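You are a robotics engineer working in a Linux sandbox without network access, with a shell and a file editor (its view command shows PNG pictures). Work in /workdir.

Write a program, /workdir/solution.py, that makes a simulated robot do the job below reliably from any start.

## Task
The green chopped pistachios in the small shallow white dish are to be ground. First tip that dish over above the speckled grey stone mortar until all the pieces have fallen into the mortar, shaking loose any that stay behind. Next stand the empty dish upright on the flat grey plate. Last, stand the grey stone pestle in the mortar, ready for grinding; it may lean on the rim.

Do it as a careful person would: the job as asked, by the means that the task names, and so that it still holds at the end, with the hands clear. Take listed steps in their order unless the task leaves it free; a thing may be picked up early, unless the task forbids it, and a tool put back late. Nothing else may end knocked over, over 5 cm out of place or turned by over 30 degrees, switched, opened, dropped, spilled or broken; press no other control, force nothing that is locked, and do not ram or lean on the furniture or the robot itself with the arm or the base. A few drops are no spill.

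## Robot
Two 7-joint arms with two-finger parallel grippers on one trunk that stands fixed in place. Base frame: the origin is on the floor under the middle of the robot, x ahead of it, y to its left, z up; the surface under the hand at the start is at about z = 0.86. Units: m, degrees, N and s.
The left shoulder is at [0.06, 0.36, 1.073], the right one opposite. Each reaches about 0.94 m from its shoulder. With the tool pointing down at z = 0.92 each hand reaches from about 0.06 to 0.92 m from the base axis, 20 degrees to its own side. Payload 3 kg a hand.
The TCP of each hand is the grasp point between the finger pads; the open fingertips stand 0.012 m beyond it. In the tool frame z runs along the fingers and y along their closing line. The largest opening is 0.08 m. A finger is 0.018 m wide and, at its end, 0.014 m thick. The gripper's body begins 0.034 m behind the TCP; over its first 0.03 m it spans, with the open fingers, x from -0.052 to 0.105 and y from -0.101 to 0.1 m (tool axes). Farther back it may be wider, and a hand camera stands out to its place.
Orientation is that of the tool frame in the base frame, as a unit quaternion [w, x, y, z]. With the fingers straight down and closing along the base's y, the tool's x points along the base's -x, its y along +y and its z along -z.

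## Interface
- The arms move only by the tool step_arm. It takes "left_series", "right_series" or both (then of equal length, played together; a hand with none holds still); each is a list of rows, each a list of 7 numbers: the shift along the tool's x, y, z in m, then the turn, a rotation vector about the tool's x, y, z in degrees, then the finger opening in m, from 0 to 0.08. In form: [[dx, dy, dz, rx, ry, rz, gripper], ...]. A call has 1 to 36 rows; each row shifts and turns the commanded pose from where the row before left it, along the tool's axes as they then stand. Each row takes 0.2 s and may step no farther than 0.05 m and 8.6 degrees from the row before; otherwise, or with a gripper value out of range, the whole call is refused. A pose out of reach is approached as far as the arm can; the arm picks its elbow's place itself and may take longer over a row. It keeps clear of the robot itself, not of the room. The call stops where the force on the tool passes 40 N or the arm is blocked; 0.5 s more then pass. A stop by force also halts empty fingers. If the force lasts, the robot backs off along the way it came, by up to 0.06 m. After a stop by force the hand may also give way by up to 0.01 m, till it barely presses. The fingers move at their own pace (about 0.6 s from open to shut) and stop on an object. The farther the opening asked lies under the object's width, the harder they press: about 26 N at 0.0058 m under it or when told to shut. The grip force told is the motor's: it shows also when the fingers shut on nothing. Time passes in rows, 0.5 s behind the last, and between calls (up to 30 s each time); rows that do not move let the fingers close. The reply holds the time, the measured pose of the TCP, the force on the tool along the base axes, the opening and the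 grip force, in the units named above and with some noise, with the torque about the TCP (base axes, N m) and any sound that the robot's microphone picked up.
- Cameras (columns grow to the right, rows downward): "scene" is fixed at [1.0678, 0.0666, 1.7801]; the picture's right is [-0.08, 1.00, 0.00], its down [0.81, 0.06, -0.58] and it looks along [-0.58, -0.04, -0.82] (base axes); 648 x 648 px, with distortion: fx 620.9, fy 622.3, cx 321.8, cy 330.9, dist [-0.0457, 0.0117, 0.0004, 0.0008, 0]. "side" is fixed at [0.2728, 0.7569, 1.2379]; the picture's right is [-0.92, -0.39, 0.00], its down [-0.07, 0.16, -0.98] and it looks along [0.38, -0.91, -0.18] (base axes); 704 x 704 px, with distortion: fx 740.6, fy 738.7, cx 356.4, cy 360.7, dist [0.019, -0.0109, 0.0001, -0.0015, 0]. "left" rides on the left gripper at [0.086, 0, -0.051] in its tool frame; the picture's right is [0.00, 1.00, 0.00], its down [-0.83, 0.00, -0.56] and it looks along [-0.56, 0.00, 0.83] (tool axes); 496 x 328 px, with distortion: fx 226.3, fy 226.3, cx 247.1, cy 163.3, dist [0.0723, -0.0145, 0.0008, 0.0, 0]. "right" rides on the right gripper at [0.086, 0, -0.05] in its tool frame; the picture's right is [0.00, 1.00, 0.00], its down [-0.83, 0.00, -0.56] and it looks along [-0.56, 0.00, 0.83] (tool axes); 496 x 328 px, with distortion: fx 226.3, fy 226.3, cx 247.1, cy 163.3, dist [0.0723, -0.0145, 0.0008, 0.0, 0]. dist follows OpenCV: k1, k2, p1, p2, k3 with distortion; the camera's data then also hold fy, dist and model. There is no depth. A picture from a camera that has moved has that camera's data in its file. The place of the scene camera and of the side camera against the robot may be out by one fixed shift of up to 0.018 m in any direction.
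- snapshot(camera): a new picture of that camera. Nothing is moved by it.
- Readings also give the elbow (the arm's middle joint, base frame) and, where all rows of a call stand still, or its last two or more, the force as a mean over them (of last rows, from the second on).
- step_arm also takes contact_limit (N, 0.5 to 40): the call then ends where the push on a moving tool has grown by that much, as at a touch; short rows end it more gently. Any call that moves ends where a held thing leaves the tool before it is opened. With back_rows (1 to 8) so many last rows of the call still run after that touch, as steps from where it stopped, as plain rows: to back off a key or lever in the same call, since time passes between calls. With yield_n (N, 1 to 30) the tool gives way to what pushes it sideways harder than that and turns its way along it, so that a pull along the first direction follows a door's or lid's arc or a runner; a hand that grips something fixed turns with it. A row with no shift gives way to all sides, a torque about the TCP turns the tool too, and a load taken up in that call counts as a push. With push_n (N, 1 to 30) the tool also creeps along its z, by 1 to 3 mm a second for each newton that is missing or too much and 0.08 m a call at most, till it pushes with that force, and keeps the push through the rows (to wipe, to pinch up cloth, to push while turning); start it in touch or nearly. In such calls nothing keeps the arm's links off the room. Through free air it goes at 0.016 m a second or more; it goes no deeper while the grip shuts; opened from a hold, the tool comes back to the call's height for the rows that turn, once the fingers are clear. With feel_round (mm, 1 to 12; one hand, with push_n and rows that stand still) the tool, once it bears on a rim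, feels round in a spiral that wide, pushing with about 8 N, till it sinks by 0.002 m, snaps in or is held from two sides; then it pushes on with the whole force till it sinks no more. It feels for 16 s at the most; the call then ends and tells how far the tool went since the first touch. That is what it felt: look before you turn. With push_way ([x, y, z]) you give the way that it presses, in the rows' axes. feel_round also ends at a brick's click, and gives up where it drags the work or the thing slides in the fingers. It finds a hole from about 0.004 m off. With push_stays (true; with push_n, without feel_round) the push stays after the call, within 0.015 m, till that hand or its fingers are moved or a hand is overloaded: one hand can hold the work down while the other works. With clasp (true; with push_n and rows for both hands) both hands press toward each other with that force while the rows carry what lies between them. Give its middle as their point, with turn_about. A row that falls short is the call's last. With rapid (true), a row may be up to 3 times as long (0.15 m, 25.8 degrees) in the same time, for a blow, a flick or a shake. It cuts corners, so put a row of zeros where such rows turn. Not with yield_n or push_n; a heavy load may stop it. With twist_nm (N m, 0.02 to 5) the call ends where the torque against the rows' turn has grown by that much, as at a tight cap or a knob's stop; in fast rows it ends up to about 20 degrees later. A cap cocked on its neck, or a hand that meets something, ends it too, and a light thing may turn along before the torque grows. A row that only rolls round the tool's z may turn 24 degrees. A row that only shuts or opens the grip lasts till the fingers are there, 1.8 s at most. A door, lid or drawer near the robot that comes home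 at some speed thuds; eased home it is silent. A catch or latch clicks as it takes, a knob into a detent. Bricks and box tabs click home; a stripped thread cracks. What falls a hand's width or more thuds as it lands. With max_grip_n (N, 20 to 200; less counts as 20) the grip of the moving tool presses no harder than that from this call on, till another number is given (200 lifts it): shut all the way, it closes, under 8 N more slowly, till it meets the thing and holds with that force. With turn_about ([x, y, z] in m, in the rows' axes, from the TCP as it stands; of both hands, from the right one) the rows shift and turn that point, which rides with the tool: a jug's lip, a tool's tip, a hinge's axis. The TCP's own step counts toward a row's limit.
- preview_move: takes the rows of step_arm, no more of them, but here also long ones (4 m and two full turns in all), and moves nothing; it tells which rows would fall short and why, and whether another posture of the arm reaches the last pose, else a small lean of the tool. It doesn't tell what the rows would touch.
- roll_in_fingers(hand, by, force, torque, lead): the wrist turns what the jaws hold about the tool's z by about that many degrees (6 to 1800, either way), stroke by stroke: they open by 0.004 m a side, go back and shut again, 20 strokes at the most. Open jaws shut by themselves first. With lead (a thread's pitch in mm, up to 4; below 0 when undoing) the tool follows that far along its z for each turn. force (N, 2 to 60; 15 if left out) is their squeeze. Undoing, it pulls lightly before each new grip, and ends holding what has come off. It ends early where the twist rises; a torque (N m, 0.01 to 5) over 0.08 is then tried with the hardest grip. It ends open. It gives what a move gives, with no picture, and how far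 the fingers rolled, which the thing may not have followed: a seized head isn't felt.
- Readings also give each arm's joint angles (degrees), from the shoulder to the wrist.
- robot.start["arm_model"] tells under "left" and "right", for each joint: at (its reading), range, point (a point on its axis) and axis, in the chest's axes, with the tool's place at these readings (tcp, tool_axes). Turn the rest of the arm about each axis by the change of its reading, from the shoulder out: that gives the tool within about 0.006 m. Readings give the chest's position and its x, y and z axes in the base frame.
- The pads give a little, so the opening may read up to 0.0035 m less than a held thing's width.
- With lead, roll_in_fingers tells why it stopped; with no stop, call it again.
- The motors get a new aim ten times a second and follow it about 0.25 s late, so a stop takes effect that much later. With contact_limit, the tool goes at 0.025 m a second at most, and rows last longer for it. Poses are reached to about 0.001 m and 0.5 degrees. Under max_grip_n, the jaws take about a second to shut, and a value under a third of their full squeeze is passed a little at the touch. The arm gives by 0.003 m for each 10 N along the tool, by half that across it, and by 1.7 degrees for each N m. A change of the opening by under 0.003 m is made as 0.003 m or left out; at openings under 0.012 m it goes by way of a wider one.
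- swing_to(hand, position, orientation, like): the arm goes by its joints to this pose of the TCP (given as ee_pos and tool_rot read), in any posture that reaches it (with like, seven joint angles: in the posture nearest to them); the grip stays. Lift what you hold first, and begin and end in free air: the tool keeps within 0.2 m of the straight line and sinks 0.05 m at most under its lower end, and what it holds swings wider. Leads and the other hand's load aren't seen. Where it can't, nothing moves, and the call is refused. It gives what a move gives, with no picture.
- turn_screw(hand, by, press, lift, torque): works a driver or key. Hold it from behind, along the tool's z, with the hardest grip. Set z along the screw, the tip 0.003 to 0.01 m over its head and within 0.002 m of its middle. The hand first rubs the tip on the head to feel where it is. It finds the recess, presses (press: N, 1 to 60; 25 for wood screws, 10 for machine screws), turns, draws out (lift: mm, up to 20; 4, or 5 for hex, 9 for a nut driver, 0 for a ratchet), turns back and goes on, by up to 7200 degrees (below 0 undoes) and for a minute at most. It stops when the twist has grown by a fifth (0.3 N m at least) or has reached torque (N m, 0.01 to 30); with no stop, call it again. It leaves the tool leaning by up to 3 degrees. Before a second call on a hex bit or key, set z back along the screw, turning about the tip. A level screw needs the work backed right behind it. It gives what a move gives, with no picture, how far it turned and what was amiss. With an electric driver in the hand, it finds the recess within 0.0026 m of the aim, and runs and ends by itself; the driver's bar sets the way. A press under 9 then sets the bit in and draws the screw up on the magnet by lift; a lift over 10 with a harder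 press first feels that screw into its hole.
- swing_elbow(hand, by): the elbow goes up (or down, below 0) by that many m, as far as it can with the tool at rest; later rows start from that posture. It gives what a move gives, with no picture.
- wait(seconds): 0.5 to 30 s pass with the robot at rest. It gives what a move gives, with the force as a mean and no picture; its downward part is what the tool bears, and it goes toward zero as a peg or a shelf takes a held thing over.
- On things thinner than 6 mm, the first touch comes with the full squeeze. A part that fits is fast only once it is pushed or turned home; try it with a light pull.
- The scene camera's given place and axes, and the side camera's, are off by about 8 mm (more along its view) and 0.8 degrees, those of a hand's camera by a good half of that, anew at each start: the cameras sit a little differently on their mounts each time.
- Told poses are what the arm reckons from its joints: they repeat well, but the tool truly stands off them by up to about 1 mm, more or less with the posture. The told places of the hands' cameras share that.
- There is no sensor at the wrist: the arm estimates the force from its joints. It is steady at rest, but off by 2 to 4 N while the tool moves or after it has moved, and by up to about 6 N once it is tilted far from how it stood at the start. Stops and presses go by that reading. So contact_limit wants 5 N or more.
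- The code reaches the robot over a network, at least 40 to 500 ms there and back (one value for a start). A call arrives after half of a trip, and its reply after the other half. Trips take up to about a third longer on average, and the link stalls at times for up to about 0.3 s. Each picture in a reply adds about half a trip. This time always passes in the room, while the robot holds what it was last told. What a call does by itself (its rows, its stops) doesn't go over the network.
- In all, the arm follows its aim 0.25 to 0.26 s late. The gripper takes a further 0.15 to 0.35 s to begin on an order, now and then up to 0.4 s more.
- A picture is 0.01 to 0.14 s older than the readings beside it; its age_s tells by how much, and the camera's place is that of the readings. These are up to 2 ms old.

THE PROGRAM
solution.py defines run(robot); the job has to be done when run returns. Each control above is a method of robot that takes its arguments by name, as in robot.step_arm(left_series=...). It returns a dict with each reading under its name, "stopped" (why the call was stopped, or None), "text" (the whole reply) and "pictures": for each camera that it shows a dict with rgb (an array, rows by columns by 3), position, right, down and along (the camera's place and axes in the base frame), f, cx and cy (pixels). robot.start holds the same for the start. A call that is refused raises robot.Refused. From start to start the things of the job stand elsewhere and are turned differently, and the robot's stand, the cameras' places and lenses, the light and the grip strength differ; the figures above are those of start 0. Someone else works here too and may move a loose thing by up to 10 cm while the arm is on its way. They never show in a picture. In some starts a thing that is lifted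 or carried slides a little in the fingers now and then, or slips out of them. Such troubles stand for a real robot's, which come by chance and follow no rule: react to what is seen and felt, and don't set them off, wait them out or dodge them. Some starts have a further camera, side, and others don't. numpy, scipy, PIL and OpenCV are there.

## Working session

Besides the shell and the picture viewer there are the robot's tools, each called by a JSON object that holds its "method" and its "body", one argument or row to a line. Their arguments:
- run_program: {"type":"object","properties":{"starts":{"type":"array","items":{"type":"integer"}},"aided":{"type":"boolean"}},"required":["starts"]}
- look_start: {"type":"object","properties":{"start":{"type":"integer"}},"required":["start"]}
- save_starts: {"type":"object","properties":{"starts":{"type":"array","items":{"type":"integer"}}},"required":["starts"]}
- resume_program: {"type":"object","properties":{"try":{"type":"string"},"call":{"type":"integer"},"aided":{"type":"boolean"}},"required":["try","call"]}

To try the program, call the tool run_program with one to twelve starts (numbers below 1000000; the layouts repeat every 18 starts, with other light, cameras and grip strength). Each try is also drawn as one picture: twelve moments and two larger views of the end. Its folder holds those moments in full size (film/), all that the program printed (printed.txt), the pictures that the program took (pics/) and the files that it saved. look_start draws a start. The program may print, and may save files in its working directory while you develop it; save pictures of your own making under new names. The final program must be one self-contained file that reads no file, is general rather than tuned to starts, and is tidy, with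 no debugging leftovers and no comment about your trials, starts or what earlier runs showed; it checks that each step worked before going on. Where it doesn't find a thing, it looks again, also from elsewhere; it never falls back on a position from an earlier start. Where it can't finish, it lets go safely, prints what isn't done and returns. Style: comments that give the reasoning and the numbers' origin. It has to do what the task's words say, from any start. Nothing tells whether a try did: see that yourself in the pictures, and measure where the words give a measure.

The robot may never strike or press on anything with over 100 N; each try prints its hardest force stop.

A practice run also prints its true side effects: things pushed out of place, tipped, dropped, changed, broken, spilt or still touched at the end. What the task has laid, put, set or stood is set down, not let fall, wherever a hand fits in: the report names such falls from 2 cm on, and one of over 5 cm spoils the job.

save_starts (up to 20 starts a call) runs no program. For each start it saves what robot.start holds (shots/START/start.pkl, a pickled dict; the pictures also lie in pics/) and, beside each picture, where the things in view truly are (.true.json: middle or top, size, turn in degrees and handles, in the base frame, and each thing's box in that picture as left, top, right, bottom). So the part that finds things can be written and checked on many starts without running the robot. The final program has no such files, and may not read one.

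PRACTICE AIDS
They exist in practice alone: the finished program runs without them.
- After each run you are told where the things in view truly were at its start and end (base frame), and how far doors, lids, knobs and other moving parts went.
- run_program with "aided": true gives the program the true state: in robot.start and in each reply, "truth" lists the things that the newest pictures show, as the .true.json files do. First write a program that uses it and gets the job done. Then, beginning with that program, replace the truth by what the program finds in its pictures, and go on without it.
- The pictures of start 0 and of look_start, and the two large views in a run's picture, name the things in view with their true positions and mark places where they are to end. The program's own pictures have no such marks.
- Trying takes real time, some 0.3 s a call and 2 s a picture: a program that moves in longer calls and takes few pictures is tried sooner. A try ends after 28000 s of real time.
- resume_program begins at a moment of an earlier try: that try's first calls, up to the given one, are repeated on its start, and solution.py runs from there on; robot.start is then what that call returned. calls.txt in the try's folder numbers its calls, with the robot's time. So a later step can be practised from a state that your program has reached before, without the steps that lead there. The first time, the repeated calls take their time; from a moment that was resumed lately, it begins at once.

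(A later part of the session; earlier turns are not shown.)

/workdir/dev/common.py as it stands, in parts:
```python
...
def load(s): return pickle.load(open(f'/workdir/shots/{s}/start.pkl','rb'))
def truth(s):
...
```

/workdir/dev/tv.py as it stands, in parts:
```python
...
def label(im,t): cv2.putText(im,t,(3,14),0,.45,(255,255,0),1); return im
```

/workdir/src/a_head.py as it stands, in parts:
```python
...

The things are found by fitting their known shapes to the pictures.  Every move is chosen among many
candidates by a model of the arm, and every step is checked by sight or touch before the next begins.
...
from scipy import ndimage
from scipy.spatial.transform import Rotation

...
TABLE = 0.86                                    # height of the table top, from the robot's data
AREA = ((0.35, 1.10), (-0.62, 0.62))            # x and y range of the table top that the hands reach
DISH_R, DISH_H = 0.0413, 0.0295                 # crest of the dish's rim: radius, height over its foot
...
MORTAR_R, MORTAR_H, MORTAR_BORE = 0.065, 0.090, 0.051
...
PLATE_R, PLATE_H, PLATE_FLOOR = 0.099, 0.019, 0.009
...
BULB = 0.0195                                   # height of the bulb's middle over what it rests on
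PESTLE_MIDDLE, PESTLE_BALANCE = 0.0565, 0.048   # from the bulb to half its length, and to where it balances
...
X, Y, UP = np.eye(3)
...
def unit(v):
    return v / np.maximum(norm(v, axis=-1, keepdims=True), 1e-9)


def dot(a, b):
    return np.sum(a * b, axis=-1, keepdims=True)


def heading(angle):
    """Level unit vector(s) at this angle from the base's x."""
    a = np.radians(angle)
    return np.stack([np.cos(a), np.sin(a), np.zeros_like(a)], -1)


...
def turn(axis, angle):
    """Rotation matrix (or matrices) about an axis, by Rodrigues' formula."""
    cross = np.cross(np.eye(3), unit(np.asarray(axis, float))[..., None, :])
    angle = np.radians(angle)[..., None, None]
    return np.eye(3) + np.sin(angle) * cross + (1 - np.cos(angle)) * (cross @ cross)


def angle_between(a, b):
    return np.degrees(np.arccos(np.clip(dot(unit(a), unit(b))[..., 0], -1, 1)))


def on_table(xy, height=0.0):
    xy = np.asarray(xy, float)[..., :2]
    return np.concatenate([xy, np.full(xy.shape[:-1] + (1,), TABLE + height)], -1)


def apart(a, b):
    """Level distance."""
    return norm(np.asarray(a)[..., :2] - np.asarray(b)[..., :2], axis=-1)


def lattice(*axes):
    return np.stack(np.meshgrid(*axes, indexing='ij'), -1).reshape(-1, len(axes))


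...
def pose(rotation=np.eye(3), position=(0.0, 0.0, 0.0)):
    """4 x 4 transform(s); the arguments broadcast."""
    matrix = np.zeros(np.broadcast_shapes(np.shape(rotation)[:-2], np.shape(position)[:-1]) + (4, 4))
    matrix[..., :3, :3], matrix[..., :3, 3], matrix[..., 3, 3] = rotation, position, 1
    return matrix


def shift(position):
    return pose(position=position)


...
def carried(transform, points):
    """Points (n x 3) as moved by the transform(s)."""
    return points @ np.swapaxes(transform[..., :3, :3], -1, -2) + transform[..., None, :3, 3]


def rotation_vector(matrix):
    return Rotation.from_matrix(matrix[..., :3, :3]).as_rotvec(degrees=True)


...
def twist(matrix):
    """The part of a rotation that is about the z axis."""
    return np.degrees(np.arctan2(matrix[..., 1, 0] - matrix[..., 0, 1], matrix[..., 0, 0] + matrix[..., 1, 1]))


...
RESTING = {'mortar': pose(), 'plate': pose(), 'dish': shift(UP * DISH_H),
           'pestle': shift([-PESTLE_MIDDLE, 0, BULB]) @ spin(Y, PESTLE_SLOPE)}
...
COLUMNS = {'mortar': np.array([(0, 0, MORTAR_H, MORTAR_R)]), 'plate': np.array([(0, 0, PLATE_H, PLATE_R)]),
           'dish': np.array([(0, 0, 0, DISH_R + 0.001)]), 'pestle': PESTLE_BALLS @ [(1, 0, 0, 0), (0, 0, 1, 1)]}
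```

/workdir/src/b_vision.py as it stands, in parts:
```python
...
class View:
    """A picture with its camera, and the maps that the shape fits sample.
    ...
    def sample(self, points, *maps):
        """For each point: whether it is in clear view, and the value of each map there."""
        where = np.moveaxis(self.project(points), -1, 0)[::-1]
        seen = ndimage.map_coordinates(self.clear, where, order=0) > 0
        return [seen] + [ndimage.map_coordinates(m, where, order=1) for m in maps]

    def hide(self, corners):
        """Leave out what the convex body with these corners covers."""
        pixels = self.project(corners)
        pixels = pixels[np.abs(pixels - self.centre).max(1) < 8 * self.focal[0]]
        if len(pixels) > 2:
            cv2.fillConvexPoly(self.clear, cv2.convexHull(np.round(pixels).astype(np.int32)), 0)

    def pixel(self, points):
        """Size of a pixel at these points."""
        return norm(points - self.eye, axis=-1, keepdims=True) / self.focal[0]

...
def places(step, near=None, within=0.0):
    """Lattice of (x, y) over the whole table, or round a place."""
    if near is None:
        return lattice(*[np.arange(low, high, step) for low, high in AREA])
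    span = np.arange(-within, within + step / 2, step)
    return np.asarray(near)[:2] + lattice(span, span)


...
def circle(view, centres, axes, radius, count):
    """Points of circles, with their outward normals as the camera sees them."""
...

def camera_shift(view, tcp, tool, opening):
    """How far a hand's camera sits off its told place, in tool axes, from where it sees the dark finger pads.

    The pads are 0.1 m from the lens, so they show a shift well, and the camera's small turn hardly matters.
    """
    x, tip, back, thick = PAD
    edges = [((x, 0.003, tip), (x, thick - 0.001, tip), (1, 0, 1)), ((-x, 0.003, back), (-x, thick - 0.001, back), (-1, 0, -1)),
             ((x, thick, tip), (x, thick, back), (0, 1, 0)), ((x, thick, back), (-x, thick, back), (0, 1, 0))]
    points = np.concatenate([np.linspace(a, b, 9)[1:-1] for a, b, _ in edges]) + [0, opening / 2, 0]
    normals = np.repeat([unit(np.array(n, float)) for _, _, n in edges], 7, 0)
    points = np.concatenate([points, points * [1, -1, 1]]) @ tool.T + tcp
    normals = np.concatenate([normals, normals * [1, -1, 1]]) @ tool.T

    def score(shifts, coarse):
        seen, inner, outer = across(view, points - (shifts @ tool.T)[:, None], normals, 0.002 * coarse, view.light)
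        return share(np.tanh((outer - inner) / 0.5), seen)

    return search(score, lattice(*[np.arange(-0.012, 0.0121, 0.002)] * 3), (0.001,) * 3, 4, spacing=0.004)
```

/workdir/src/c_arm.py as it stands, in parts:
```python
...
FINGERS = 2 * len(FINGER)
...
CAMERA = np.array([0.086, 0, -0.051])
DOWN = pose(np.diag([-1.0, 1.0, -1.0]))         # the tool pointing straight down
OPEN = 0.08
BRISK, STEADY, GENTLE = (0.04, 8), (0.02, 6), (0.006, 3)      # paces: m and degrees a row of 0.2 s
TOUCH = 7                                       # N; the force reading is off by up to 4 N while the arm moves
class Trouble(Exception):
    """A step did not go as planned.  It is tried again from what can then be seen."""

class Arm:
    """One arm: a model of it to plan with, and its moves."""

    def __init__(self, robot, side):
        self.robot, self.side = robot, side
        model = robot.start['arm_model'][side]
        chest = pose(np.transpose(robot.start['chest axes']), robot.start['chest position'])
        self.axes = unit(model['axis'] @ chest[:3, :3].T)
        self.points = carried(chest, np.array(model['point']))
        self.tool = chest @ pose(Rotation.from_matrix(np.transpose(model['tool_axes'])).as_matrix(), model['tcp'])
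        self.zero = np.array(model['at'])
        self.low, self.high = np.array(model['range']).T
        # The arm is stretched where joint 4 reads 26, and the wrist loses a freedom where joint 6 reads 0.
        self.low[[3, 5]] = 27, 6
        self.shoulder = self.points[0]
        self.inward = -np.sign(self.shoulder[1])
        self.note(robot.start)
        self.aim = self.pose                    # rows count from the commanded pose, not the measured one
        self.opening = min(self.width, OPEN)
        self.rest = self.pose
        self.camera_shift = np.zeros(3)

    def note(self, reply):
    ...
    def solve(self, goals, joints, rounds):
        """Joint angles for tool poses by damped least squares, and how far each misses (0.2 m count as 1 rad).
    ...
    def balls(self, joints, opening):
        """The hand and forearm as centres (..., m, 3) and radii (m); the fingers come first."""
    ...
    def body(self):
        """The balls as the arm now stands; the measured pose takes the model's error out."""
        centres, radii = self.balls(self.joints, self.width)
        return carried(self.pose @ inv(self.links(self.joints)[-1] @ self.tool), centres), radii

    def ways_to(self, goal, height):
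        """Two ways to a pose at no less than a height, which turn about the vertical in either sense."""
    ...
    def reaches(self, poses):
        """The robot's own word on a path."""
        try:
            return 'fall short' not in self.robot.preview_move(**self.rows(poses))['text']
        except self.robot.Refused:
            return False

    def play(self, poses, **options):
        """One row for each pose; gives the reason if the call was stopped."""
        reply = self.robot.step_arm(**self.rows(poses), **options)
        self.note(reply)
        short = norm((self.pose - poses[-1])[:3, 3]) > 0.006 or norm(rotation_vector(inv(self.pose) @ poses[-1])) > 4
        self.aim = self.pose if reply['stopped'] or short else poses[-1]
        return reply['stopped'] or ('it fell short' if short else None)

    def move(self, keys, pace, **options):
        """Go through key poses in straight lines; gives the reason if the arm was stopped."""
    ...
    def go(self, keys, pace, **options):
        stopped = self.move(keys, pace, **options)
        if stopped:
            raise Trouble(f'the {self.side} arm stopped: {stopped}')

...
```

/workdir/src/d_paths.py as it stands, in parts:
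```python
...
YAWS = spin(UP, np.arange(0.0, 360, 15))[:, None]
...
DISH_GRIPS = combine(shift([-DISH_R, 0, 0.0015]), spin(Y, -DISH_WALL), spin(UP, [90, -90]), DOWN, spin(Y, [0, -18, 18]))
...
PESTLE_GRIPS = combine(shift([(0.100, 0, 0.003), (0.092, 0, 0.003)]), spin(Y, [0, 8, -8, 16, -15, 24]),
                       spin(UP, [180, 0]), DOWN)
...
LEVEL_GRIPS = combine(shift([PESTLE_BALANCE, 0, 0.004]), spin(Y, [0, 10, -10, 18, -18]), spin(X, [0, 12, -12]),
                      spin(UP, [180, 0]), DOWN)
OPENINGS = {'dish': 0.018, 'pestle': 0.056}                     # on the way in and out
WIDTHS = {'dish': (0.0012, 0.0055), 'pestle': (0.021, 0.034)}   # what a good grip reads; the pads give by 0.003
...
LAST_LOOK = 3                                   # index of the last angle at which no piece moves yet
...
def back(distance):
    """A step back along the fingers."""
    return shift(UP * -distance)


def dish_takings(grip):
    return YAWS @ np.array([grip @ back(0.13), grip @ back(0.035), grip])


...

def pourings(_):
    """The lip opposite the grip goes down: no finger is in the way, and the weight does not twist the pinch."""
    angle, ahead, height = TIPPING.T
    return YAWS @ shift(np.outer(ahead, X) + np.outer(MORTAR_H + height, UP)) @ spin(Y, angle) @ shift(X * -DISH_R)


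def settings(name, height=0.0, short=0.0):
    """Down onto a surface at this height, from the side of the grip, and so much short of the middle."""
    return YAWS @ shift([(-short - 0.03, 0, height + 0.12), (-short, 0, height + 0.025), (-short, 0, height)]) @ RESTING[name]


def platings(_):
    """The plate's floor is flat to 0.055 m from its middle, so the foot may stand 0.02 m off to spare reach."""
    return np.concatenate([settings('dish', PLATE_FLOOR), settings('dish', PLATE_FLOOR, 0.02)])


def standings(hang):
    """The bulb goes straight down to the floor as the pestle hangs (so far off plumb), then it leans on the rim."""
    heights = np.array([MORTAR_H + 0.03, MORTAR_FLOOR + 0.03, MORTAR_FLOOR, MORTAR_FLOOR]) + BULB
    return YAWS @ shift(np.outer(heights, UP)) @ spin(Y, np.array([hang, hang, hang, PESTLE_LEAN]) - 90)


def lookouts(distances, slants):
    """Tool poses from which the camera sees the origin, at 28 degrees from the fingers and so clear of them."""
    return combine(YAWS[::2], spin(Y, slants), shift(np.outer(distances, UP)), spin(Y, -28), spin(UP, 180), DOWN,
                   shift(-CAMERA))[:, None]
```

```bash
cd /workdir; python3 - <<'EOF'
s=open('src/d_paths.py').read()
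old=s[s.index('def dish_takings'):s.index('def pourings')]
new='''def takings(grip):
    """Tool poses: over the thing, just short of it, on it, and lifting it."""
    return np.array([[grip @ back(0.135), grip @ back(0.04), grip, shift(UP * 0.03) @ grip, grip @ back(0.135)]])


def dish_takings(grip):
    return YAWS @ takings(grip)


def raisings(grip):
    """The fingers lift the thin end of the pestle in an arc about the bulb, which bears most of the weight meanwhile."""
    arc = pose(grip[:3, :3], turn(Y, [-20, -40, -60, -80]) @ grip[:3, 3])
    return np.concatenate([takings(grip)[0, :3], arc, shift(UP * 0.09) @ arc[-1:]])[None]


def hanging(grip):
    """The grip once the pestle has swung in it, which friction ends about 15 degrees short of plumb."""
    return pose(turn(Y, 75) @ grip[:3, :3], grip[:3, 3])


'''
s=s.replace(old,new).replace('def pourings(_)','def pourings()').replace('def platings(_)','def platings()')
open('src/d_paths.py','w').write(s)
EOF
cat > src/e_job.py <<'EOF'


# ---------------------------------------------------------------- the table, and getting about over it

CELL = 0.005
CELLS = on_table(places(CELL)).reshape(*[len(np.arange(low, high, CELL)) for low, high in AREA], 3)
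LOW_CLUTTER, TALL_CLUTTER = 0.05, 0.125         # heights taken for small things, and for those over 0.14 m wide
PASSAGE = TABLE + 0.13                          # what travels stays above this: over the mortar and tall clutter


def disc(radius):
    return cv2.getStructuringElement(cv2.MORPH_ELLIPSE, (2 * round(radius / CELL) + 1,) * 2)


def distances(mask):
    """For each cell, how far off the nearest marked one is."""
    return ndimage.distance_transform_edt(~mask) * CELL if mask.any() else np.ones(mask.shape)


def cell_values(grid, points):
    return ndimage.map_coordinates(grid, np.moveaxis(points[..., :2] - CELLS[0, 0, :2], -1, 0) / CELL, order=1, mode='nearest')


def hull(name, place):
    """Points on a thing's columns, whose hull covers it."""
    tops, radii = COLUMNS[name][:, :3], COLUMNS[name][:, 3]
    rings = (tops[:, None] + heading(np.arange(0.0, 360, 30)) * (radii[:, None, None] + 0.006)).reshape(-1, 3)
    return carried(place, np.concatenate([rings + UP * 0.004, rings - UP * (DEPTHS[name] + 0.004)]))


class Workplace:
    """What is known of the things and the arms, how it is kept up to date, and how the arms get about."""

    def __init__(self, robot):
        self.robot = robot
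        self.arms = [Arm(robot, 'left'), Arm(robot, 'right')]
        self.at = {}                            # pose of each thing, as last seen standing
        self.doubted = set()                    # things that have to be looked for before the next move
        self.holder = self.held = self.in_hand = None       # arm, name, pose in the tool frame
        self.low_clutter = self.tall_clutter = self.room = np.ones(CELLS.shape[:2])

    def other(self, arm):
        return self.arms[arm is self.arms[0]]

    def view(self, arm, picture=None):
        """A hand camera's picture, with the robot's own parts left out."""
        picture = picture or self.robot.snapshot(camera=arm.side)['pictures'][arm.side]
        view = View(picture, arm.pose[:3, :3] @ arm.camera_shift)
        view.hide_balls(*self.other(arm).body())
        view.hide_balls(*[part[:FINGERS] for part in arm.body()])
        return view

    def survey(self):
        """Set the hand cameras right, find the four things and map the rest of the table."""
        views = []
        for arm in self.arms:
            picture = self.robot.start['pictures'].get(arm.side) or self.robot.snapshot(camera=arm.side)['pictures'][arm.side]
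            arm.camera_shift = camera_shift(View(picture), arm.pose, arm.width)
            views.append(self.view(arm, picture))
        for name in RESTING:
            if not self.sight(name, views):
                views.append(self.locate(name))
        self.map_table(views)

    def sight(self, name, views, near=None):
        """Search these views for a thing, and note its place if it shows."""
        place, score = max((find(name, view, near) for view in views), key=lambda fit: fit[1])
        if score >= SURE[name]:
            self.at[name] = place
            self.doubted.discard(name)
        return score >= SURE[name]

    def locate(self, name):
        """Look for a thing from above its last place, and then from all over the table; gives the view of it."""
        known = [self.at[name][:3, 3]] * 2 if name in self.at else []
        spots = known + list(on_table(lattice((0.6, 0.8), (0.2, 0.0, -0.25))))
        for number, spot in enumerate(spots):
            paths = shift(spot) @ lookouts([0.30, 0.38], [[10], [25], [40]][number % 2 if known else 0:][:2])
            options = [(cost, arm, path) for arm in self.arms if arm is not self.holder
                       for cost, path in zip(self.rate(arm, paths, OPEN), paths)]
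            try:
                arm = self.set_out(options)[1]
            except OutOfReach:
                continue
            view = self.view(arm)
            if self.sight(name, [view], spot if number < len(known) else None):
                return view
        raise Failure(f'the {name} cannot be found')

    def check(self, name, *views):
        """Look whether a thing is still in its place, right before a move that depends on that."""
        if self.held:
            for view in views:
                view.hide(hull(self.held, self.holder.pose @ self.in_hand))
        before = self.at[name]
        place, score = max((refine(name, view, before) for view in views), key=lambda fit: fit[1])
        if score < SURE[name] or apart(place[:3, 3], before[:3, 3]) > 0.02:
            self.doubted.add(name)
            raise Trouble(f'the {name} is not where it was')
        self.at[name] = place

    def check_grip(self):
        """Feel that the thing is still held, and see how it now sits in the fingers; gives the picture."""
        arm = self.holder
        if arm.width < WIDTHS[self.held][0] / 2:
            raise Trouble(f'the {self.held} has slipped out')
        view = self.view(arm)
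        in_hand, score = fit_held(self.held, view, arm.pose, self.in_hand)
        if score >= SURE[self.held]:
            self.in_hand = in_hand
        return view

    def map_table(self, views):
        """Mark as clutter what no view shows as bare table, and measure the bare room round the mortar."""
        bare = np.zeros(CELLS.shape[:2], bool)
        busy = bare.copy()
        for view in views:
            seen, plain = view.sample(CELLS, view.plain)
            # Specks and veins go first; closing then fills the outlines of white bowls.
            rough = cv2.morphologyEx((seen & (plain < 0.5)).astype(np.uint8), cv2.MORPH_OPEN, np.ones((2, 2)))
            rough = cv2.morphologyEx(rough, cv2.MORPH_CLOSE, disc(0.015)) > 0
            bare |= seen & ~rough
            for name, place in self.at.items():
                view.hide(hull(name, place))
            busy |= rough & view.sample(CELLS)[0]
        clutter = cv2.morphologyEx((busy & ~bare).astype(np.uint8), cv2.MORPH_OPEN, disc(0.01))      # drops the table's edges
        self.low_clutter = distances(clutter > 0)
        self.tall_clutter = distances(cv2.morphologyEx(cv2.morphologyEx(clutter, cv2.MORPH_CLOSE, disc(0.04)), cv2.MORPH_OPEN, disc(0.07)) > 0)
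        patches = ndimage.label(distances(~bare) > 0.012)[0]
        round_mortar = patches[(patches > 0) & (apart(CELLS, self.at['mortar'][:3, 3]) < 0.15)]
        self.room = distances(patches != np.bincount(round_mortar, minlength=1).argmax()) * (patches > 0)

    def columns(self, name):
        return np.column_stack([carried(self.at[name], COLUMNS[name][:, :3]), COLUMNS[name][:, 3]])

    def rate(self, arm, paths, opening, target=None, gone=None, joints=None, avoid=None):
        """A cost for each tool path, infinite if it is out of reach or hits something.

        The fingers may come near the target, and the thing that is gone (or held) is not in the way.
        """
        postures, costs = arm.postures(paths, joints)
        centres, radii = arm.balls(postures, opening)
        height = centres[..., 2]
        gaps = height - TABLE - radii
        gaps[..., :FINGERS] = np.inf
        for name in (self.at.keys() & COLUMNS.keys()) - {gone, self.held}:
            for *top, radius in self.columns(name):
                gap = np.hypot((apart(centres, top) - radius).clip(0), (height - top[2]).clip(0)) - radii
                first = FINGERS if name == target else 0
                gaps[..., first:] = np.minimum(gaps, gap)[..., first:]
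        gaps = gaps.min(1)
        costs += np.where(gaps.min(1) < 0.002, np.inf, np.exp(-gaps.clip(0) / 0.012).sum(1))
        # The clutter's heights are only assumed, so it makes a path dear but not impossible.
        for grid, top, weight in ((self.low_clutter, LOW_CLUTTER, 1.0), (self.tall_clutter, TALL_CLUTTER, 0.2)):
            gaps = np.hypot(cell_values(grid, centres), (height - TABLE - top).clip(0)) - radii
            costs += weight * np.exp(-gaps.min(1).clip(-0.015) / 0.012).sum(1)
        if avoid is not None:
            gaps = np.array([(cdist(path.reshape(-1, 3), avoid[0]) - avoid[1] - np.tile(radii, len(path))[:, None]).min() for path in centres])
            costs += np.where(gaps < 0.025, np.inf, 2 * np.exp(-gaps.clip(0) / 0.04))
        return costs

    def way_to(self, arm, path, avoid=None):
        """The better way to a path's first pose, high enough for whatever hangs from the hand; None if there is none."""
        below = arm.aim[2, 3] - hull(self.held, arm.aim @ self.in_hand)[:, 2].min() if arm is self.holder else 0.03
        ways = arm.ways_to(path[0], PASSAGE + below)
        _, costs = arm.postures(np.concatenate([ways, [path] * 2], 1), arm.joints)
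        if avoid is not None:
            costs += self.rate(arm, ways[:, 1:], arm.opening, joints=arm.joints, avoid=avoid)
        return ways[costs.argmin()] if np.isfinite(costs.min()) else None

    def stand_by(self, arm, busy, path, watched):
        """Bring the idle arm out of the busy one's path, and to where it has the watched thing in view."""
        centres, radii = busy.balls(busy.postures(path[None], busy.joints)[0][0], busy.opening)
        spots = [arm.aim, arm.rest, arm.aside]
        if watched and arm is not self.holder:
            spots += list((shift(self.at[watched][:3, 3]) @ lookouts([0.38, 0.48], [30, 45]))[:, 0])
        spots = np.array(spots)
        costs = self.rate(arm, spots[:, None], arm.opening, avoid=(centres.reshape(-1, 3), np.tile(radii, len(centres))))
        costs += 2 * norm((spots - arm.aim)[:, :3, 3], axis=1) + 0.5 * (np.arange(len(spots)) > 0)
        if watched:
            costs += 5 * blocked(spots, self.at[watched][:3, 3], centres[-3:], radii)
        for index in np.argsort(costs)[:8]:
            if not np.isfinite(costs[index]):
                break
            if index == 0:
                return True
            way = self.way_to(arm, spots[index:index + 1], busy.body())
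            if way is not None and arm.reaches(way):
                arm.go([*way, spots[index]], STEADY if arm is self.holder else BRISK)
                return True
        return False

    def set_out(self, options, watched=None):
        """Go to the start of the cheapest (cost, arm, tool path, ...) that the robot can follow, and give that option."""
        for option in sorted((option for option in options if np.isfinite(option[0])), key=lambda option: option[0])[:10]:
            arm, path = option[1:3]
            way = self.way_to(arm, path)
            if way is None:
                continue
            whole = np.concatenate([way, path])
            if self.stand_by(self.other(arm), arm, whole, watched) and arm.reaches(whole):
                arm.go([*way, path[0]], STEADY if arm is self.holder else BRISK)
                return option
        raise OutOfReach('no arm has a way there')


def blocked(tools, target, centres, radii):
    """For cameras on tools at these poses: the share of a target's surroundings that is out of view or behind balls."""
    eyes = carried(tools, CAMERA[None])
    rays = target + heading(np.arange(0.0, 360, 45)) * 0.07 + UP * 0.04 - eyes
    sight = tools[:, None, :3, :3] @ turn(Y, -28) @ UP
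    offsets = centres.reshape(-1, 3) - eyes[:, :, None]
    along = (dot(offsets, rays[:, :, None]) / dot(rays, rays)[:, :, None]).clip(0, 1)
    behind = norm(offsets - along * rays[:, :, None], axis=-1).reshape(len(tools), -1, len(centres), len(radii)) < radii
    astray = (angle_between(rays, sight) > 24) | (norm(rays, axis=-1) > 0.58)
    return (behind.any(-1) | astray[..., None]).mean((1, 2))


# ---------------------------------------------------------------- the job

ATTEMPTS = 6                                    # for each step


class Job(Workplace):

    def tools(self, goal, paths, in_hand=None):
        """The tool poses that take the held thing along paths to a goal."""
        return self.at[goal] @ paths @ inv(self.in_hand if in_hand is None else in_hand)

    def outlook(self, arm, name, grip, goal, paths):
        """Cost of the best path on to a goal, if the thing is taken with this grip."""
        return self.rate(arm, self.tools(goal, paths, inv(grip)), WIDTHS[name][0], goal, gone=name).min()

    def take(self, name, grips, takings, outlook, watched):
        """Pick a thing up with the arm and grip that suit both its place and what comes next."""
        options = []
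        for arm, grip in itertools.product(self.arms, grips):
            paths = takings(grip)
            costs = self.rate(arm, self.at[name] @ paths, OPENINGS[name], name)
            if np.isfinite(costs.min()):
                costs += outlook(arm, grip) + 0.02 * angle_between(grip[:3, 2], grips[0, :3, 2])
                # The camera sees most of a pestle from its thin end.
                costs += 0.5 * (name == 'pestle' and grip[0, 0] < 0)
                options += [(cost, arm, self.at[name] @ path, grip, path) for cost, path in zip(costs, paths)]
        _, arm, _, grip, path = self.set_out(options, watched)
        arm.grip(OPENINGS[name])
        self.check(name, self.view(arm))
        arm.go(self.at[name] @ path[1], STEADY)
        self.check(name, self.view(arm))
        arm.go(self.at[name] @ path[1], GENTLE)
        arm.go(self.at[name] @ path[2], GENTLE, contact_limit=TOUCH + 2)
        arm.grip(0.0)
        if not WIDTHS[name][0] < arm.width < WIDTHS[name][1]:
            self.doubted.add(name)
            raise Trouble(f'the grip on the {name} reads {arm.width:.4f} m')
        self.holder, self.held, self.in_hand = arm, name, inv(grip)
        arm.go(self.at[name] @ path[3:-1], GENTLE)
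        arm.go(self.at[name] @ path[-1], STEADY)

    def carry(self, goal, paths):
        """Bring the held thing to the start of the best of these paths, and give that path."""
        tools = self.tools(goal, paths)
        costs = self.rate(self.holder, tools, self.holder.width, goal)
        costs += 0.002 * norm(rotation_vector(tools[:, 0] @ inv(self.holder.aim)), axis=1)
        return self.set_out(zip(costs, itertools.repeat(self.holder), tools, paths), goal if goal in COLUMNS else None)[3]

    def check_both(self, goal):
        """Look at the held thing and at its goal, which the idle hand's camera watches."""
        own = self.check_grip()
        if goal in COLUMNS:
            self.check(goal, own, self.view(self.other(self.holder)))

    def lower(self, goal, place):
        """Down till the held thing is felt to stand, or is 2 mm lower than where it should."""
        self.holder.move(shift(UP * -0.002) @ self.tools(goal, place), GENTLE, contact_limit=TOUCH)
        if self.holder.width < WIDTHS[self.held][0] / 2:
            raise Trouble(f'the {self.held} has slipped out')
        above = (self.holder.pose - self.tools(goal, place))[2, 3]
        if above > 0.012:
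            self.doubted |= {goal} & COLUMNS.keys()
            raise Trouble(f'the {self.held} touched something {above:.3f} m too high')

    def release(self):
        arm, name = self.holder, self.held
        self.at[name] = arm.pose @ self.in_hand
        self.holder = self.held = None
        arm.grip(OPENINGS[name])
        arm.go(arm.aim @ back(0.03), GENTLE)
        arm.go(arm.aim @ back(0.10), STEADY)
        return arm

    def set_down(self, goal, paths):
        path = self.carry(goal, paths)
        self.check_both(goal)
        self.holder.go(self.tools(goal, path[1]), STEADY)
        self.check_both(goal)
        self.holder.go(self.tools(goal, path[1]), GENTLE)
        self.lower(goal, path[2])
        return self.release()

    def free_spot(self):
        """A bare place that both arms reach well, with room for the hand round it."""
        room = self.room.copy()
        for name in (self.at.keys() & COLUMNS.keys()) - {self.held}:
            for *top, radius in self.columns(name):
                room = np.minimum(room, apart(CELLS, top) - radius)
        reach = np.max([apart(CELLS, arm.shoulder) for arm in self.arms], 0)
        self.at['spot'] = shift(CELLS.reshape(-1, 3)[np.argmax(5 * room.clip(max=0.10) - reach.clip(0.72))])

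    def put_aside(self):
        name = self.held
        self.free_spot()
        self.set_down('spot', settings(name))
        self.doubted.add(name)

    def pour(self):
        if not self.held:
            self.take('dish', DISH_GRIPS, dish_takings, lambda arm, grip: self.outlook(arm, 'dish', grip, 'mortar', pourings())
                      + min(self.outlook(arm, 'dish', grip, 'plate', platings()), 5), 'mortar')
            self.check_both('mortar')
        arm = self.holder
        path = self.carry('mortar', pourings())
        self.check_both('mortar')
        arm.go(self.tools('mortar', path[:LAST_LOOK + 1]), (0.01, 4))
        self.check_both('mortar')
        arm.go(self.tools('mortar', path[LAST_LOOK:]), (0.004, 1.5))
        self.view(arm)
        top = self.tools('mortar', path[-1])
        arm.play(shift(np.outer([0.02, 0.0] * 4, UP)) @ top)
        self.view(arm)
        arm.go(self.tools('mortar', path[::-1]), STEADY)
        self.check_both('mortar')

    def stand_dish(self):
        if not self.held:
            self.take('dish', DISH_GRIPS, dish_takings, lambda arm, grip: min(self.outlook(arm, 'dish', grip, 'plate', platings()), 50), 'plate')
        try:
            arm = self.set_down('plate', platings())
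        except OutOfReach:
            self.put_aside()
            raise Trouble('the plate is too far for this arm, so the dish was put down for the other')
        self.view(arm)

    def stand_pestle(self):
        if not self.held:
            try:
                self.take('pestle', PESTLE_GRIPS, raisings,
                          lambda arm, grip: self.outlook(arm, 'pestle', hanging(grip), 'mortar', standings(15)), 'mortar')
            except OutOfReach:
                self.free_spot()
                self.take('pestle', LEVEL_GRIPS, takings, lambda arm, grip: self.outlook(arm, 'pestle', grip, 'spot', settings('pestle')), None)
                self.put_aside()
                raise Trouble('the thin end of the pestle was out of reach, so the pestle was fetched nearer')
            self.in_hand = inv(hanging(inv(self.in_hand)))
            self.check_both('mortar')
        arm = self.holder
        hanging_pose = arm.pose @ self.in_hand
        path = self.carry('mortar', standings(np.degrees(np.arcsin(-hanging_pose[2, 2])) * -1))
        self.check_both('mortar')
        arm.go(self.tools('mortar', path[0]), GENTLE)
        arm.go(self.tools('mortar', path[1]), GENTLE, contact_limit=TOUCH)
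        self.lower('mortar', path[2])
        arm.move(shift(UP * max((arm.pose - self.tools('mortar', path[2]))[2, 3], 0)) @ self.tools('mortar', path[3]), GENTLE, contact_limit=TOUCH)
        self.release()
        self.view(arm), self.view(self.other(arm))

    def recover(self):
        """Back out of a step that went wrong, and look again for what is in doubt."""
        if self.held and self.holder.width < WIDTHS[self.held][0] / 2:
            self.at[self.held] = self.holder.pose @ self.in_hand
            self.doubted.add(self.held)
            self.holder = self.held = None
        for arm in self.arms:
            if arm is self.holder:
                if self.held == 'dish':
                    dish = arm.aim @ self.in_hand
                    level = pose(turn(UP, twist(dish)), dish[:3, 3] + UP * 0.04)
                    arm.move(level @ inv(self.in_hand), STEADY)
            elif arm.aim[2, 3] < PASSAGE:
                arm.grip(min(max(arm.opening, arm.width + 0.015), OPEN))
                arm.move(arm.aim @ back(PASSAGE + 0.03 - arm.aim[2, 3]), STEADY)
        for name in sorted(self.doubted):
            self.locate(name)

    def retire(self):
        for arm in sorted(self.arms, key=lambda arm: arm.aim[2, 3], reverse=True):
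            way = arm.ways_to(arm.rest, 1.12)[0]
            self.set_out([(0, arm, arm.rest[None])])


def run(robot):
    job = Job(robot)
    steps = [(job.pour, 'the pistachios are not all in the mortar'), (job.stand_dish, 'the dish is not on the plate'),
             (job.stand_pestle, 'the pestle does not stand in the mortar')]
    try:
        job.survey()
        while steps:
            for _ in range(ATTEMPTS):
                try:
                    steps[0][0]()
                    break
                except Trouble as trouble:
                    print(f'Trying again: {trouble}.')
                    job.recover()
            else:
                raise Failure('a step went wrong too often')
            steps.pop(0)
    except (Failure, Trouble) as failure:
        print(f'Giving up: {failure}.')
    job.retire()
    print('Not done: ' + '; '.join(words for _, words in steps) + '.' if steps else 'The job is done.')
EOF
python3 - <<'EOF'
s=open('/workdir/src/c_arm.py').read()
s=s.replace('''class Arm:''','''class OutOfReach(Trouble):
    """No arm can get there as things stand."""


class Failure(Exception):
    """The job cannot be finished."""


class Arm:''')
s=s.replace('''        self.rest = self.pose
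''','''        self.rest = self.pose
        self.aside = shift(self.shoulder + [0.32, -0.12 * self.inward, 0.15]) @ DOWN
''')
open('/workdir/src/c_arm.py','w').write(s)
s=open('/workdir/src/a_head.py').read()
s=s.replace("from scipy.spatial.transform","from scipy.spatial.distance import cdist\nfrom scipy.spatial.transform")
s+="DEPTHS = {'mortar': MORTAR_H, 'plate': PLATE_H, 'dish': DISH_H, 'pestle': 2 * BULB}\n"
open('/workdir/src/a_head.py','w').write(s)
s=open('/workdir/src/b_vision.py').read()
s=s.replace('''    def pixel(self''','''    def hide_balls(self, centres, radii):
        for outline in circle(self, centres, unit(centres - self.eye), radii[:, None, None] * 1.1, 12)[0]:
            self.hide(outline)

    def pixel(self''')
s=s.replace("def camera_shift(view, tcp, tool, opening):","def camera_shift(view, tool, opening):")
s=s.replace("    points = np.concatenate([points, points * [1, -1, 1]]) @ tool.T + tcp\n    normals = np.concatenate([normals, normals * [1, -1, 1]]) @ tool.T\n","    points = carried(tool, np.concatenate([points, points * [1, -1, 1]]))\n    normals = np.concatenate([normals, normals * [1, -1, 1]]) @ tool[:3, :3].T\n")
s=s.replace("(shifts @ tool.T)","(shifts @ tool[:3, :3].T)").replace("(0.001,) * 3, 4, spacing=0.004)","(0.001,) * 3, 4, spacing=0.004)[0]")
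open('/workdir/src/b_vision.py','w').write(s)
EOF
cat > dev/aid.py <<'EOF'


# ======== development wrapper: truth in place of sight, with a log
import pickle, time
TRUTH = {}; LOG = []; JOB = []
USE_TRUTH = USE_TRUTH_FLAG
def _take(rep):
    for t in rep.get('truth', []) or []:
        if 'centre' in t:
            n = 'dish' if t['name'].startswith('dish') else t['name'].split()[-1]
            if n in RESTING: TRUTH[n] = t
    return rep
def true_pose(name, T=None):
    t = (T or TRUTH)[name]; c = np.array(t['centre'])
    if name == 'dish': return shift(c + UP * 0.0145)
    if name == 'pestle':
        a = unit(np.array(t['handles'][0]) - c); y = unit(np.cross(UP, a) + 1e-9)
        return pose(np.c_[a, y, np.cross(a, y)], c - a * PESTLE_MIDDLE)
    return shift(on_table(c))
class Proxy:
    def __init__(s, r): s.r = r; s.start = _take(r.start); s.Refused = r.Refused; s.t = 0
    def step_arm(s, **k):
        rep = _take(s.r.step_arm(**k)); h = 'left' if 'left_series' in k else 'right'; s.t = rep['t']
        print(f"  t={rep['t']} {h} n={len(k[h+'_series'])} p={rep[h+'_ee_pos']} w={rep[h+'_width']} gf={rep[h+'_grip_force']} F={rep[h+'_force']} q={rep[h+'_joint angles']} stop={rep['stopped']}", [l for l in rep['text'].split('\n') if 'sound' in l or 'heard' in l] or '')
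        return rep
    def preview_move(s, **k):
        rep = s.r.preview_move(**k)
        if 'short' in rep['text']: print('  preview', rep['text'][:200])
        return rep
    def snapshot(s, **k): return _take(s.r.snapshot(**k))
    def __getattr__(s, n): return getattr(s.r, n)
_view = Workplace.view
def view(self, arm, picture=None):
    picture = picture or self.robot.snapshot(camera=arm.side)['pictures'][arm.side]
    v = _view(self, arm, picture); JOB[:] = [self]
    import sys; f = sys._getframe(1); tag = []
    while f.f_code.co_name != 'run' and f.f_back: tag.append(f.f_code.co_name); f = f.f_back
    v.number = len(LOG)
    LOG.append(dict(tag='<'.join(tag), side=arm.side, picture=picture, clear=v.clear.copy(), shift=arm.camera_shift, tool=arm.pose, width=arm.width, truth=dict(TRUTH), at=dict(self.at), t=self.robot.t,
                    held=self.held, holder=self.holder and self.holder.side, in_hand=self.in_hand, holder_pose=self.holder and self.holder.pose, calls=[]))
    return v
Workplace.view = view
def _wrap(fname):
    real = globals().get(fname)
    def f(name, view, *a):
        if USE_TRUTH:
            out = (true_pose(name), 1.0)
            if fname == 'fit_held':
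                out = (a[1], 1.0)
                if name == 'pestle':
                    p = inv(a[0]) @ true_pose(name); x = unit(p[:3, 0] * [1, 0, 1]); y = a[1][:3, 1]
                    out = (pose(np.c_[x, y, np.cross(x, y)], p[:3, 3]), 1.0)
                t = TRUTH[name]; print(f'    held {name} tilt {t["tilt"]} off', np.round(1000 * (t['centre'] - carried(a[0] @ a[1], np.array([UP * -0.0145 if name == 'dish' else X * PESTLE_MIDDLE]))[0]), 1))
        else:
            t0 = time.process_time(); out = real(name, view, *a); err = ''
            if name in TRUTH and out[0] is not None:
                p = a[0] @ out[0] if fname == 'fit_held' else out[0]
                err = np.round(1000 * (carried(p, np.array([{'dish': UP * -0.0145, 'pestle': X * PESTLE_MIDDLE, 'mortar': UP * 0.045, 'plate': UP * 0.01}[name]]))[0] - TRUTH[name]['centre']), 1)
            print(f'    {fname} {name} #{view.number} {LOG[view.number]["side"]} q={out[1]:.2f} err={err} p={np.round(out[0][:3,3],3) if out[0] is not None else None} cpu={time.process_time()-t0:.1f}')
        LOG[view.number]['calls'].append((fname, name, a, out))
        return out
    globals()[fname] = f
for _n in ('find', 'refine', 'fit_held'): _wrap(_n)
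if USE_TRUTH: SURE = dict.fromkeys(RESTING, 0.5)
_run = run
def run(robot):
    TRUTH.clear(); LOG.clear()
    try: _run(Proxy(robot))
    finally:
        pickle.dump(LOG, open('log.pkl', 'wb'))
        if JOB: pickle.dump((JOB[0].low_clutter, JOB[0].tall_clutter, JOB[0].room), open('maps.pkl', 'wb'))
EOF
cat > build.sh <<'EOF'
#!/bin/bash
# build.sh final | log | truth
cd /workdir; cat src/*.py > solution.py
[ "$1" = log ] && sed 's/USE_TRUTH_FLAG/False/' dev/aid.py >> solution.py
[ "$1" = truth ] && sed 's/USE_TRUTH_FLAG/True/' dev/aid.py >> solution.py
python3 -c "import ast;ast.parse(open('solution.py').read())"; wc -l solution.py
EOF
chmod +x build.sh; ./build.sh truth
cat > dev/fake.py <<'EOF'
"""kinematic stand-in for the robot, to exercise the planner offline"""
import sys,os,time; sys.path.insert(0,'dev'); from common import load,truth
src=open('solution.py').read(); G={}; exec(compile(src,'solution.py','exec'),G); globals().update(G); os.makedirs('/tmp/fake',exist_ok=True)
class Fake:
    class Refused(Exception): pass
    def __init__(s,n,moves={}):
        s.start=load(n); s.T=truth(n)
        for k,d in moves.items():
            s.T[k]['centre']=list(np.add(s.T[k]['centre'],d))
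            if k=='pestle': s.T[k]['handles']=[list(np.add(s.T[k]['handles'][0],d))]
        s.start['truth']=list(s.T.values()); s.arm={h:Arm(s,h) for h in('left','right')}; s.t=0; s.held=None
    def run(s,k,do):
        h='left' if 'left_series' in k else 'right'; a=s.arm[h]; p=a.pose; q=a.joints[None]; short=False
        for r in k[h+'_series']:
            if do: assert norm(r[:3])<.0501 and norm(r[3:6])<8.61,r
            p=p@pose(Rotation.from_rotvec(r[3:6],degrees=True).as_matrix(),r[:3]); q,m=a.solve(p[None],q,10); short|=m[0]>.002
        if not do: return {'text':'fall short' if short else 'ok'}
        a.pose=p; a.joints=q[0]; s.t+=.5+.2*len(k[h+'_series']); w=r[6]
        if w==0 and not s.held:
            n=min(('dish','pestle'),key=lambda n:apart(s.T[n]['centre'],p[:3,3])); s.held=(h,n,inv(p)@true_pose(n,s.T))
        elif s.held and s.held[0]==h:
            j=G['JOB'][0]; n=s.held[1]
            if w>0: s.held=None
            else:
                P=p@j.in_hand
                if n=='dish': s.T[n]=dict(s.T[n],centre=list(P[:3,3]-UP*.0145))
                else:
                    if abs(inv(j.in_hand)[0,3])>.08 and p[2,3]>1.03 and P[2,0]<.3: P=p@inv(hanging(inv(j.in_hand)))
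                    s.T[n]=dict(s.T[n],centre=list(P[:3,3]+P[:3,0]*PESTLE_MIDDLE),handles=[list(P[:3,3]+P[:3,0]*.09)])
        if w==0: w={'dish':.0035,'pestle':.027}[s.held[1]]
        return {'t':round(s.t,1),'text':'','stopped':None,h+'_ee_pos':np.round(p[:3,3],3).tolist(),h+'_tool_rot':np.roll(Rotation.from_matrix(p[:3,:3]).as_quat(),1),h+'_joint angles':q[0].round().tolist(),h+'_width':w,h+'_grip_force':0,h+'_force':0,'truth':list(s.T.values())}
    def step_arm(s,**k): return s.run(k,True)
    def preview_move(s,**k): return s.run(k,False)
    def snapshot(s,camera): return {'pictures':s.start['pictures']}
if __name__=='__main__':
    import io,contextlib
    for n in map(int,sys.argv[2:]):
        f=Fake(n); t=time.time(); b=io.StringIO(); cwd=os.getcwd(); os.chdir('/tmp/fake')
        try:
            with contextlib.redirect_stdout(b): run(f)
        finally:
            os.chdir(cwd); L=b.getvalue().split('\n')
            print('==',n,f'cpu {time.time()-t:.1f} sim {f.t:.0f} pics {len(G["LOG"])}'); print('\n'.join(l for l in L if l and (sys.argv[1]=='v' or l[0]!=' ' or 'preview' in l)))
EOF
python3 dev/fake.py v 0
```

```text
1172 solution.py
== 0 cpu 4.3 sim 99 pics 27
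  t=2.3 right n=9 p=[0.425, -0.127, 1.176] w=0.0799 gf=0 F=0 q=[17.0, -32.0, 10.0, 138.0, 17.0, 60.0, -40.0] stop=None 
  t=6.4 left n=18 p=[0.714, 0.016, 1.021] w=0.0799 gf=0 F=0 q=[28.0, 33.0, 4.0, 82.0, -19.0, 59.0, -20.0] stop=None 
  t=7.1 left n=1 p=[0.714, 0.016, 1.021] w=0.018 gf=0 F=0 q=[28.0, 33.0, 4.0, 82.0, -19.0, 59.0, -20.0] stop=None 
  t=8.6 left n=5 p=[0.737, 0.029, 0.929] w=0.018 gf=0 F=0 q=[26.0, 41.0, 4.0, 82.0, -21.0, 51.0, -19.0] stop=None 
  t=10.5 left n=7 p=[0.746, 0.034, 0.891] w=0.018 gf=0 F=0 q=[25.0, 45.0, 4.0, 80.0, -22.0, 48.0, -19.0] stop=None 
  t=11.2 left n=1 p=[0.746, 0.034, 0.891] w=0.0035 gf=0 F=0 q=[25.0, 45.0, 4.0, 80.0, -22.0, 48.0, -19.0] stop=None 
  t=12.7 left n=5 p=[0.746, 0.034, 0.921] w=0.0035 gf=0 F=0 q=[25.0, 43.0, 4.0, 80.0, -21.0, 51.0, -20.0] stop=None 
  t=14.4 left n=6 p=[0.714, 0.016, 1.021] w=0.0035 gf=0 F=0 q=[28.0, 33.0, 4.0, 82.0, -19.0, 59.0, -20.0] stop=None 
    held dish tilt 0 off [ 0.  -0.3 -0.2]
  t=18.9 left n=20 p=[0.52, 0.037, 1.016] w=0.0035 gf=0 F=0 q=[36.0, 7.0, 4.0, 118.0, -19.0, 59.0, 20.0] stop=None 
    held dish tilt 0 off [-0.3  0.4  0.5]
  t=23.2 left n=19 p=[0.529, 0.053, 1.053] w=0.0035 gf=0 F=0 q=[14.0, 10.0, 4.0, 115.0, 53.0, 78.0, -35.0] stop=None 
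    held dish tilt 0 off [ 6.4 11.6 -9.4]
  t=30.9 left n=36 p=[0.565, 0.116, 1.08] w=0.0035 gf=0 F=0 q=[-1.0, 31.0, 4.0, 105.0, 80.0, 119.0, -44.0] stop=None 
  t=32.2 left n=4 p=[0.57, 0.124, 1.084] w=0.0035 gf=0 F=0 q=[-1.0, 33.0, 4.0, 104.0, 84.0, 123.0, -44.0] stop=None 
  t=34.3 left n=8 p=[0.57, 0.124, 1.084] w=0.0035 gf=0 F=0 q=[-1.0, 33.0, 4.0, 104.0, 84.0, 123.0, -44.0] stop=None 
  t=40.0 left n=26 p=[0.52, 0.037, 1.017] w=0.0035 gf=0 F=0 q=[36.0, 7.0, 4.0, 118.0, -19.0, 59.0, 20.0] stop=None 
    held dish tilt 0 off [-0.3  0.4 -0.5]
  t=42.3 right n=9 p=[0.424, -0.435, 1.176] w=0.0799 gf=0 F=0 q=[-33.0, -37.0, 10.0, 139.0, 24.0, 77.0, -90.0] stop=None 
  t=50.0 left n=36 p=[0.567, -0.132, 1.025] w=0.0035 gf=0 F=0 q=[38.0, 26.0, 4.0, 92.0, 15.0, 55.0, -157.0] stop=None 
  t=50.9 left n=2 p=[0.569, -0.137, 1.02] w=0.0035 gf=0 F=0 q=[38.0, 28.0, 4.0, 90.0, 15.0, 56.0, -161.0] stop=None 
    held dish tilt 0 off [-0.4  0.2  0. ]
  t=52.4 left n=5 p=[0.561, -0.166, 0.925] w=0.0035 gf=0 F=0 q=[41.0, 37.0, 4.0, 90.0, 16.0, 47.0, -162.0] stop=None 
    held dish tilt 0 off [-0.1  0.2  0. ]
  t=53.9 left n=5 p=[0.561, -0.166, 0.898] w=0.0035 gf=0 F=0 q=[41.0, 39.0, 4.0, 90.0, 17.0, 44.0, -163.0] stop=None 
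  t=54.6 left n=1 p=[0.561, -0.166, 0.898] w=0.018 gf=0 F=0 q=[41.0, 39.0, 4.0, 90.0, 17.0, 44.0, -163.0] stop=None 
  t=56.1 left n=5 p=[0.563, -0.158, 0.927] w=0.018 gf=0 F=0 q=[40.0, 36.0, 4.0, 91.0, 16.0, 47.0, -162.0] stop=None 
  t=57.6 left n=5 p=[0.57, -0.131, 1.023] w=0.018 gf=0 F=0 q=[38.0, 27.0, 4.0, 90.0, 15.0, 56.0, -162.0] stop=None 
  t=61.9 left n=19 p=[0.805, 0.209, 1.013] w=0.018 gf=0 F=0 q=[9.0, 42.0, 4.0, 65.0, -3.0, 70.0, -183.0] stop=None 
  t=62.6 left n=1 p=[0.805, 0.209, 1.013] w=0.056 gf=0 F=0 q=[9.0, 42.0, 4.0, 65.0, -3.0, 70.0, -183.0] stop=None 
  t=64.1 left n=5 p=[0.809, 0.208, 0.918] w=0.056 gf=0 F=0 q=[9.0, 48.0, 4.0, 70.0, -3.0, 60.0, -183.0] stop=None 
  t=66.0 left n=7 p=[0.81, 0.208, 0.878] w=0.056 gf=0 F=0 q=[9.0, 51.0, 4.0, 70.0, -3.0, 57.0, -182.0] stop=None 
  t=66.7 left n=1 p=[0.81, 0.208, 0.878] w=0.027 gf=0 F=0 q=[9.0, 51.0, 4.0, 70.0, -3.0, 57.0, -182.0] stop=None 
  t=72.0 left n=24 p=[0.743, 0.226, 0.974] w=0.027 gf=0 F=0 q=[8.0, 30.0, 4.0, 91.0, -2.0, 56.0, -183.0] stop=None 
  t=73.5 left n=5 p=[0.752, 0.224, 1.064] w=0.027 gf=0 F=0 q=[8.0, 28.0, 4.0, 82.0, -2.0, 69.0, -183.0] stop=None 
    held pestle tilt 0 off [-0.4 -0.3 -0.5]
  t=75.8 right n=9 p=[0.425, -0.127, 1.176] w=0.0799 gf=0 F=0 q=[17.0, -32.0, 10.0, 138.0, 17.0, 60.0, -40.0] stop=None 
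  t=80.9 left n=23 p=[0.575, 0.076, 1.087] w=0.027 gf=0 F=0 q=[25.0, 5.0, 4.0, 110.0, -1.0, 62.0, -165.0] stop=None 
    held pestle tilt 0 off [ 0.1 -0.4  0.1]
  t=81.6 left n=1 p=[0.575, 0.076, 1.087] w=0.027 gf=0 F=0 q=[25.0, 5.0, 4.0, 110.0, -1.0, 62.0, -165.0] stop=None 
  t=84.3 left n=11 p=[0.575, 0.076, 1.021] w=0.027 gf=0 F=0 q=[25.0, 9.0, 4.0, 116.0, -1.0, 53.0, -165.0] stop=None 
  t=86.0 left n=6 p=[0.575, 0.076, 0.989] w=0.027 gf=0 F=0 q=[25.0, 11.0, 4.0, 118.0, -2.0, 49.0, -165.0] stop=None 
  t=87.3 left n=4 p=[0.591, 0.072, 0.983] w=0.027 gf=0 F=0 q=[25.0, 19.0, 4.0, 104.0, 1.0, 65.0, -167.0] stop=None 
  t=88.0 left n=1 p=[0.591, 0.072, 0.983] w=0.056 gf=0 F=0 q=[25.0, 19.0, 4.0, 104.0, 1.0, 65.0, -167.0] stop=None 
  t=89.5 left n=5 p=[0.596, 0.07, 1.013] w=0.056 gf=0 F=0 q=[24.0, 18.0, 4.0, 101.0, 1.0, 70.0, -167.0] stop=None 
  t=91.0 left n=5 p=[0.611, 0.066, 1.112] w=0.056 gf=0 F=0 q=[24.0, 18.0, 4.0, 87.0, 1.0, 84.0, -167.0] stop=None 
  t=93.3 right n=9 p=[0.483, -0.194, 1.319] w=0.0799 gf=0 F=0 q=[9.0, -16.0, 10.0, 99.0, 3.0, 97.0, 19.0] stop=None 
  t=99.2 left n=27 p=[0.556, 0.322, 1.224] w=0.056 gf=0 F=0 q=[0.0, -12.0, 4.0, 109.0, 1.0, 82.0, 4.0] stop=None 
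The job is done.
```

```bash
cd /workdir; sed -i 's/np.degrees(np.arcsin(-hanging_pose\[2, 2\])) \* -1/np.degrees(np.arcsin(hanging_pose[2, 2]))/' src/e_job.py; ./build.sh truth; python3 dev/fake.py q $(seq 0 17) 2>&1 | grep -v "^The job is done"
```

```text
1172 solution.py
== 0 cpu 3.8 sim 99 pics 27
== 1 cpu 3.8 sim 92 pics 27
== 2 cpu 3.8 sim 95 pics 27
== 3 cpu 4.3 sim 100 pics 27
== 4 cpu 4.4 sim 95 pics 27
== 5 cpu 3.9 sim 103 pics 27
== 6 cpu 6.4 sim 137 pics 32
Trying again: the thin end of the pestle was out of reach, so the pestle was fetched nearer.
== 7 cpu 5.1 sim 83 pics 23
Trying again: no arm has a way there.
Trying again: no arm has a way there.
Trying again: no arm has a way there.
Trying again: no arm has a way there.
Trying again: no arm has a way there.
Trying again: no arm has a way there.
Giving up: a step went wrong too often.
Traceback (most recent call last):
  File "/workdir/dev/fake.py", line 40, in <module>
    with contextlib.redirect_stdout(b): run(f)
                                        ~~~^^^
  File "solution.py", line 1169, in run
    try: _run(Proxy(robot))
         ~~~~^^^^^^^^^^^^^^
  File "solution.py", line 1100, in run
    job.retire()
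    ~~~~~~~~~~^^
  File "solution.py", line 1078, in retire
    self.set_out([(0, arm, arm.rest[None])])
    ~~~~~~~~~~~~^^^^^^^^^^^^^^^^^^^^^^^^^^^^
  File "solution.py", line 894, in set_out
    raise OutOfReach('no arm has a way there')
OutOfReach: no arm has a way there
```

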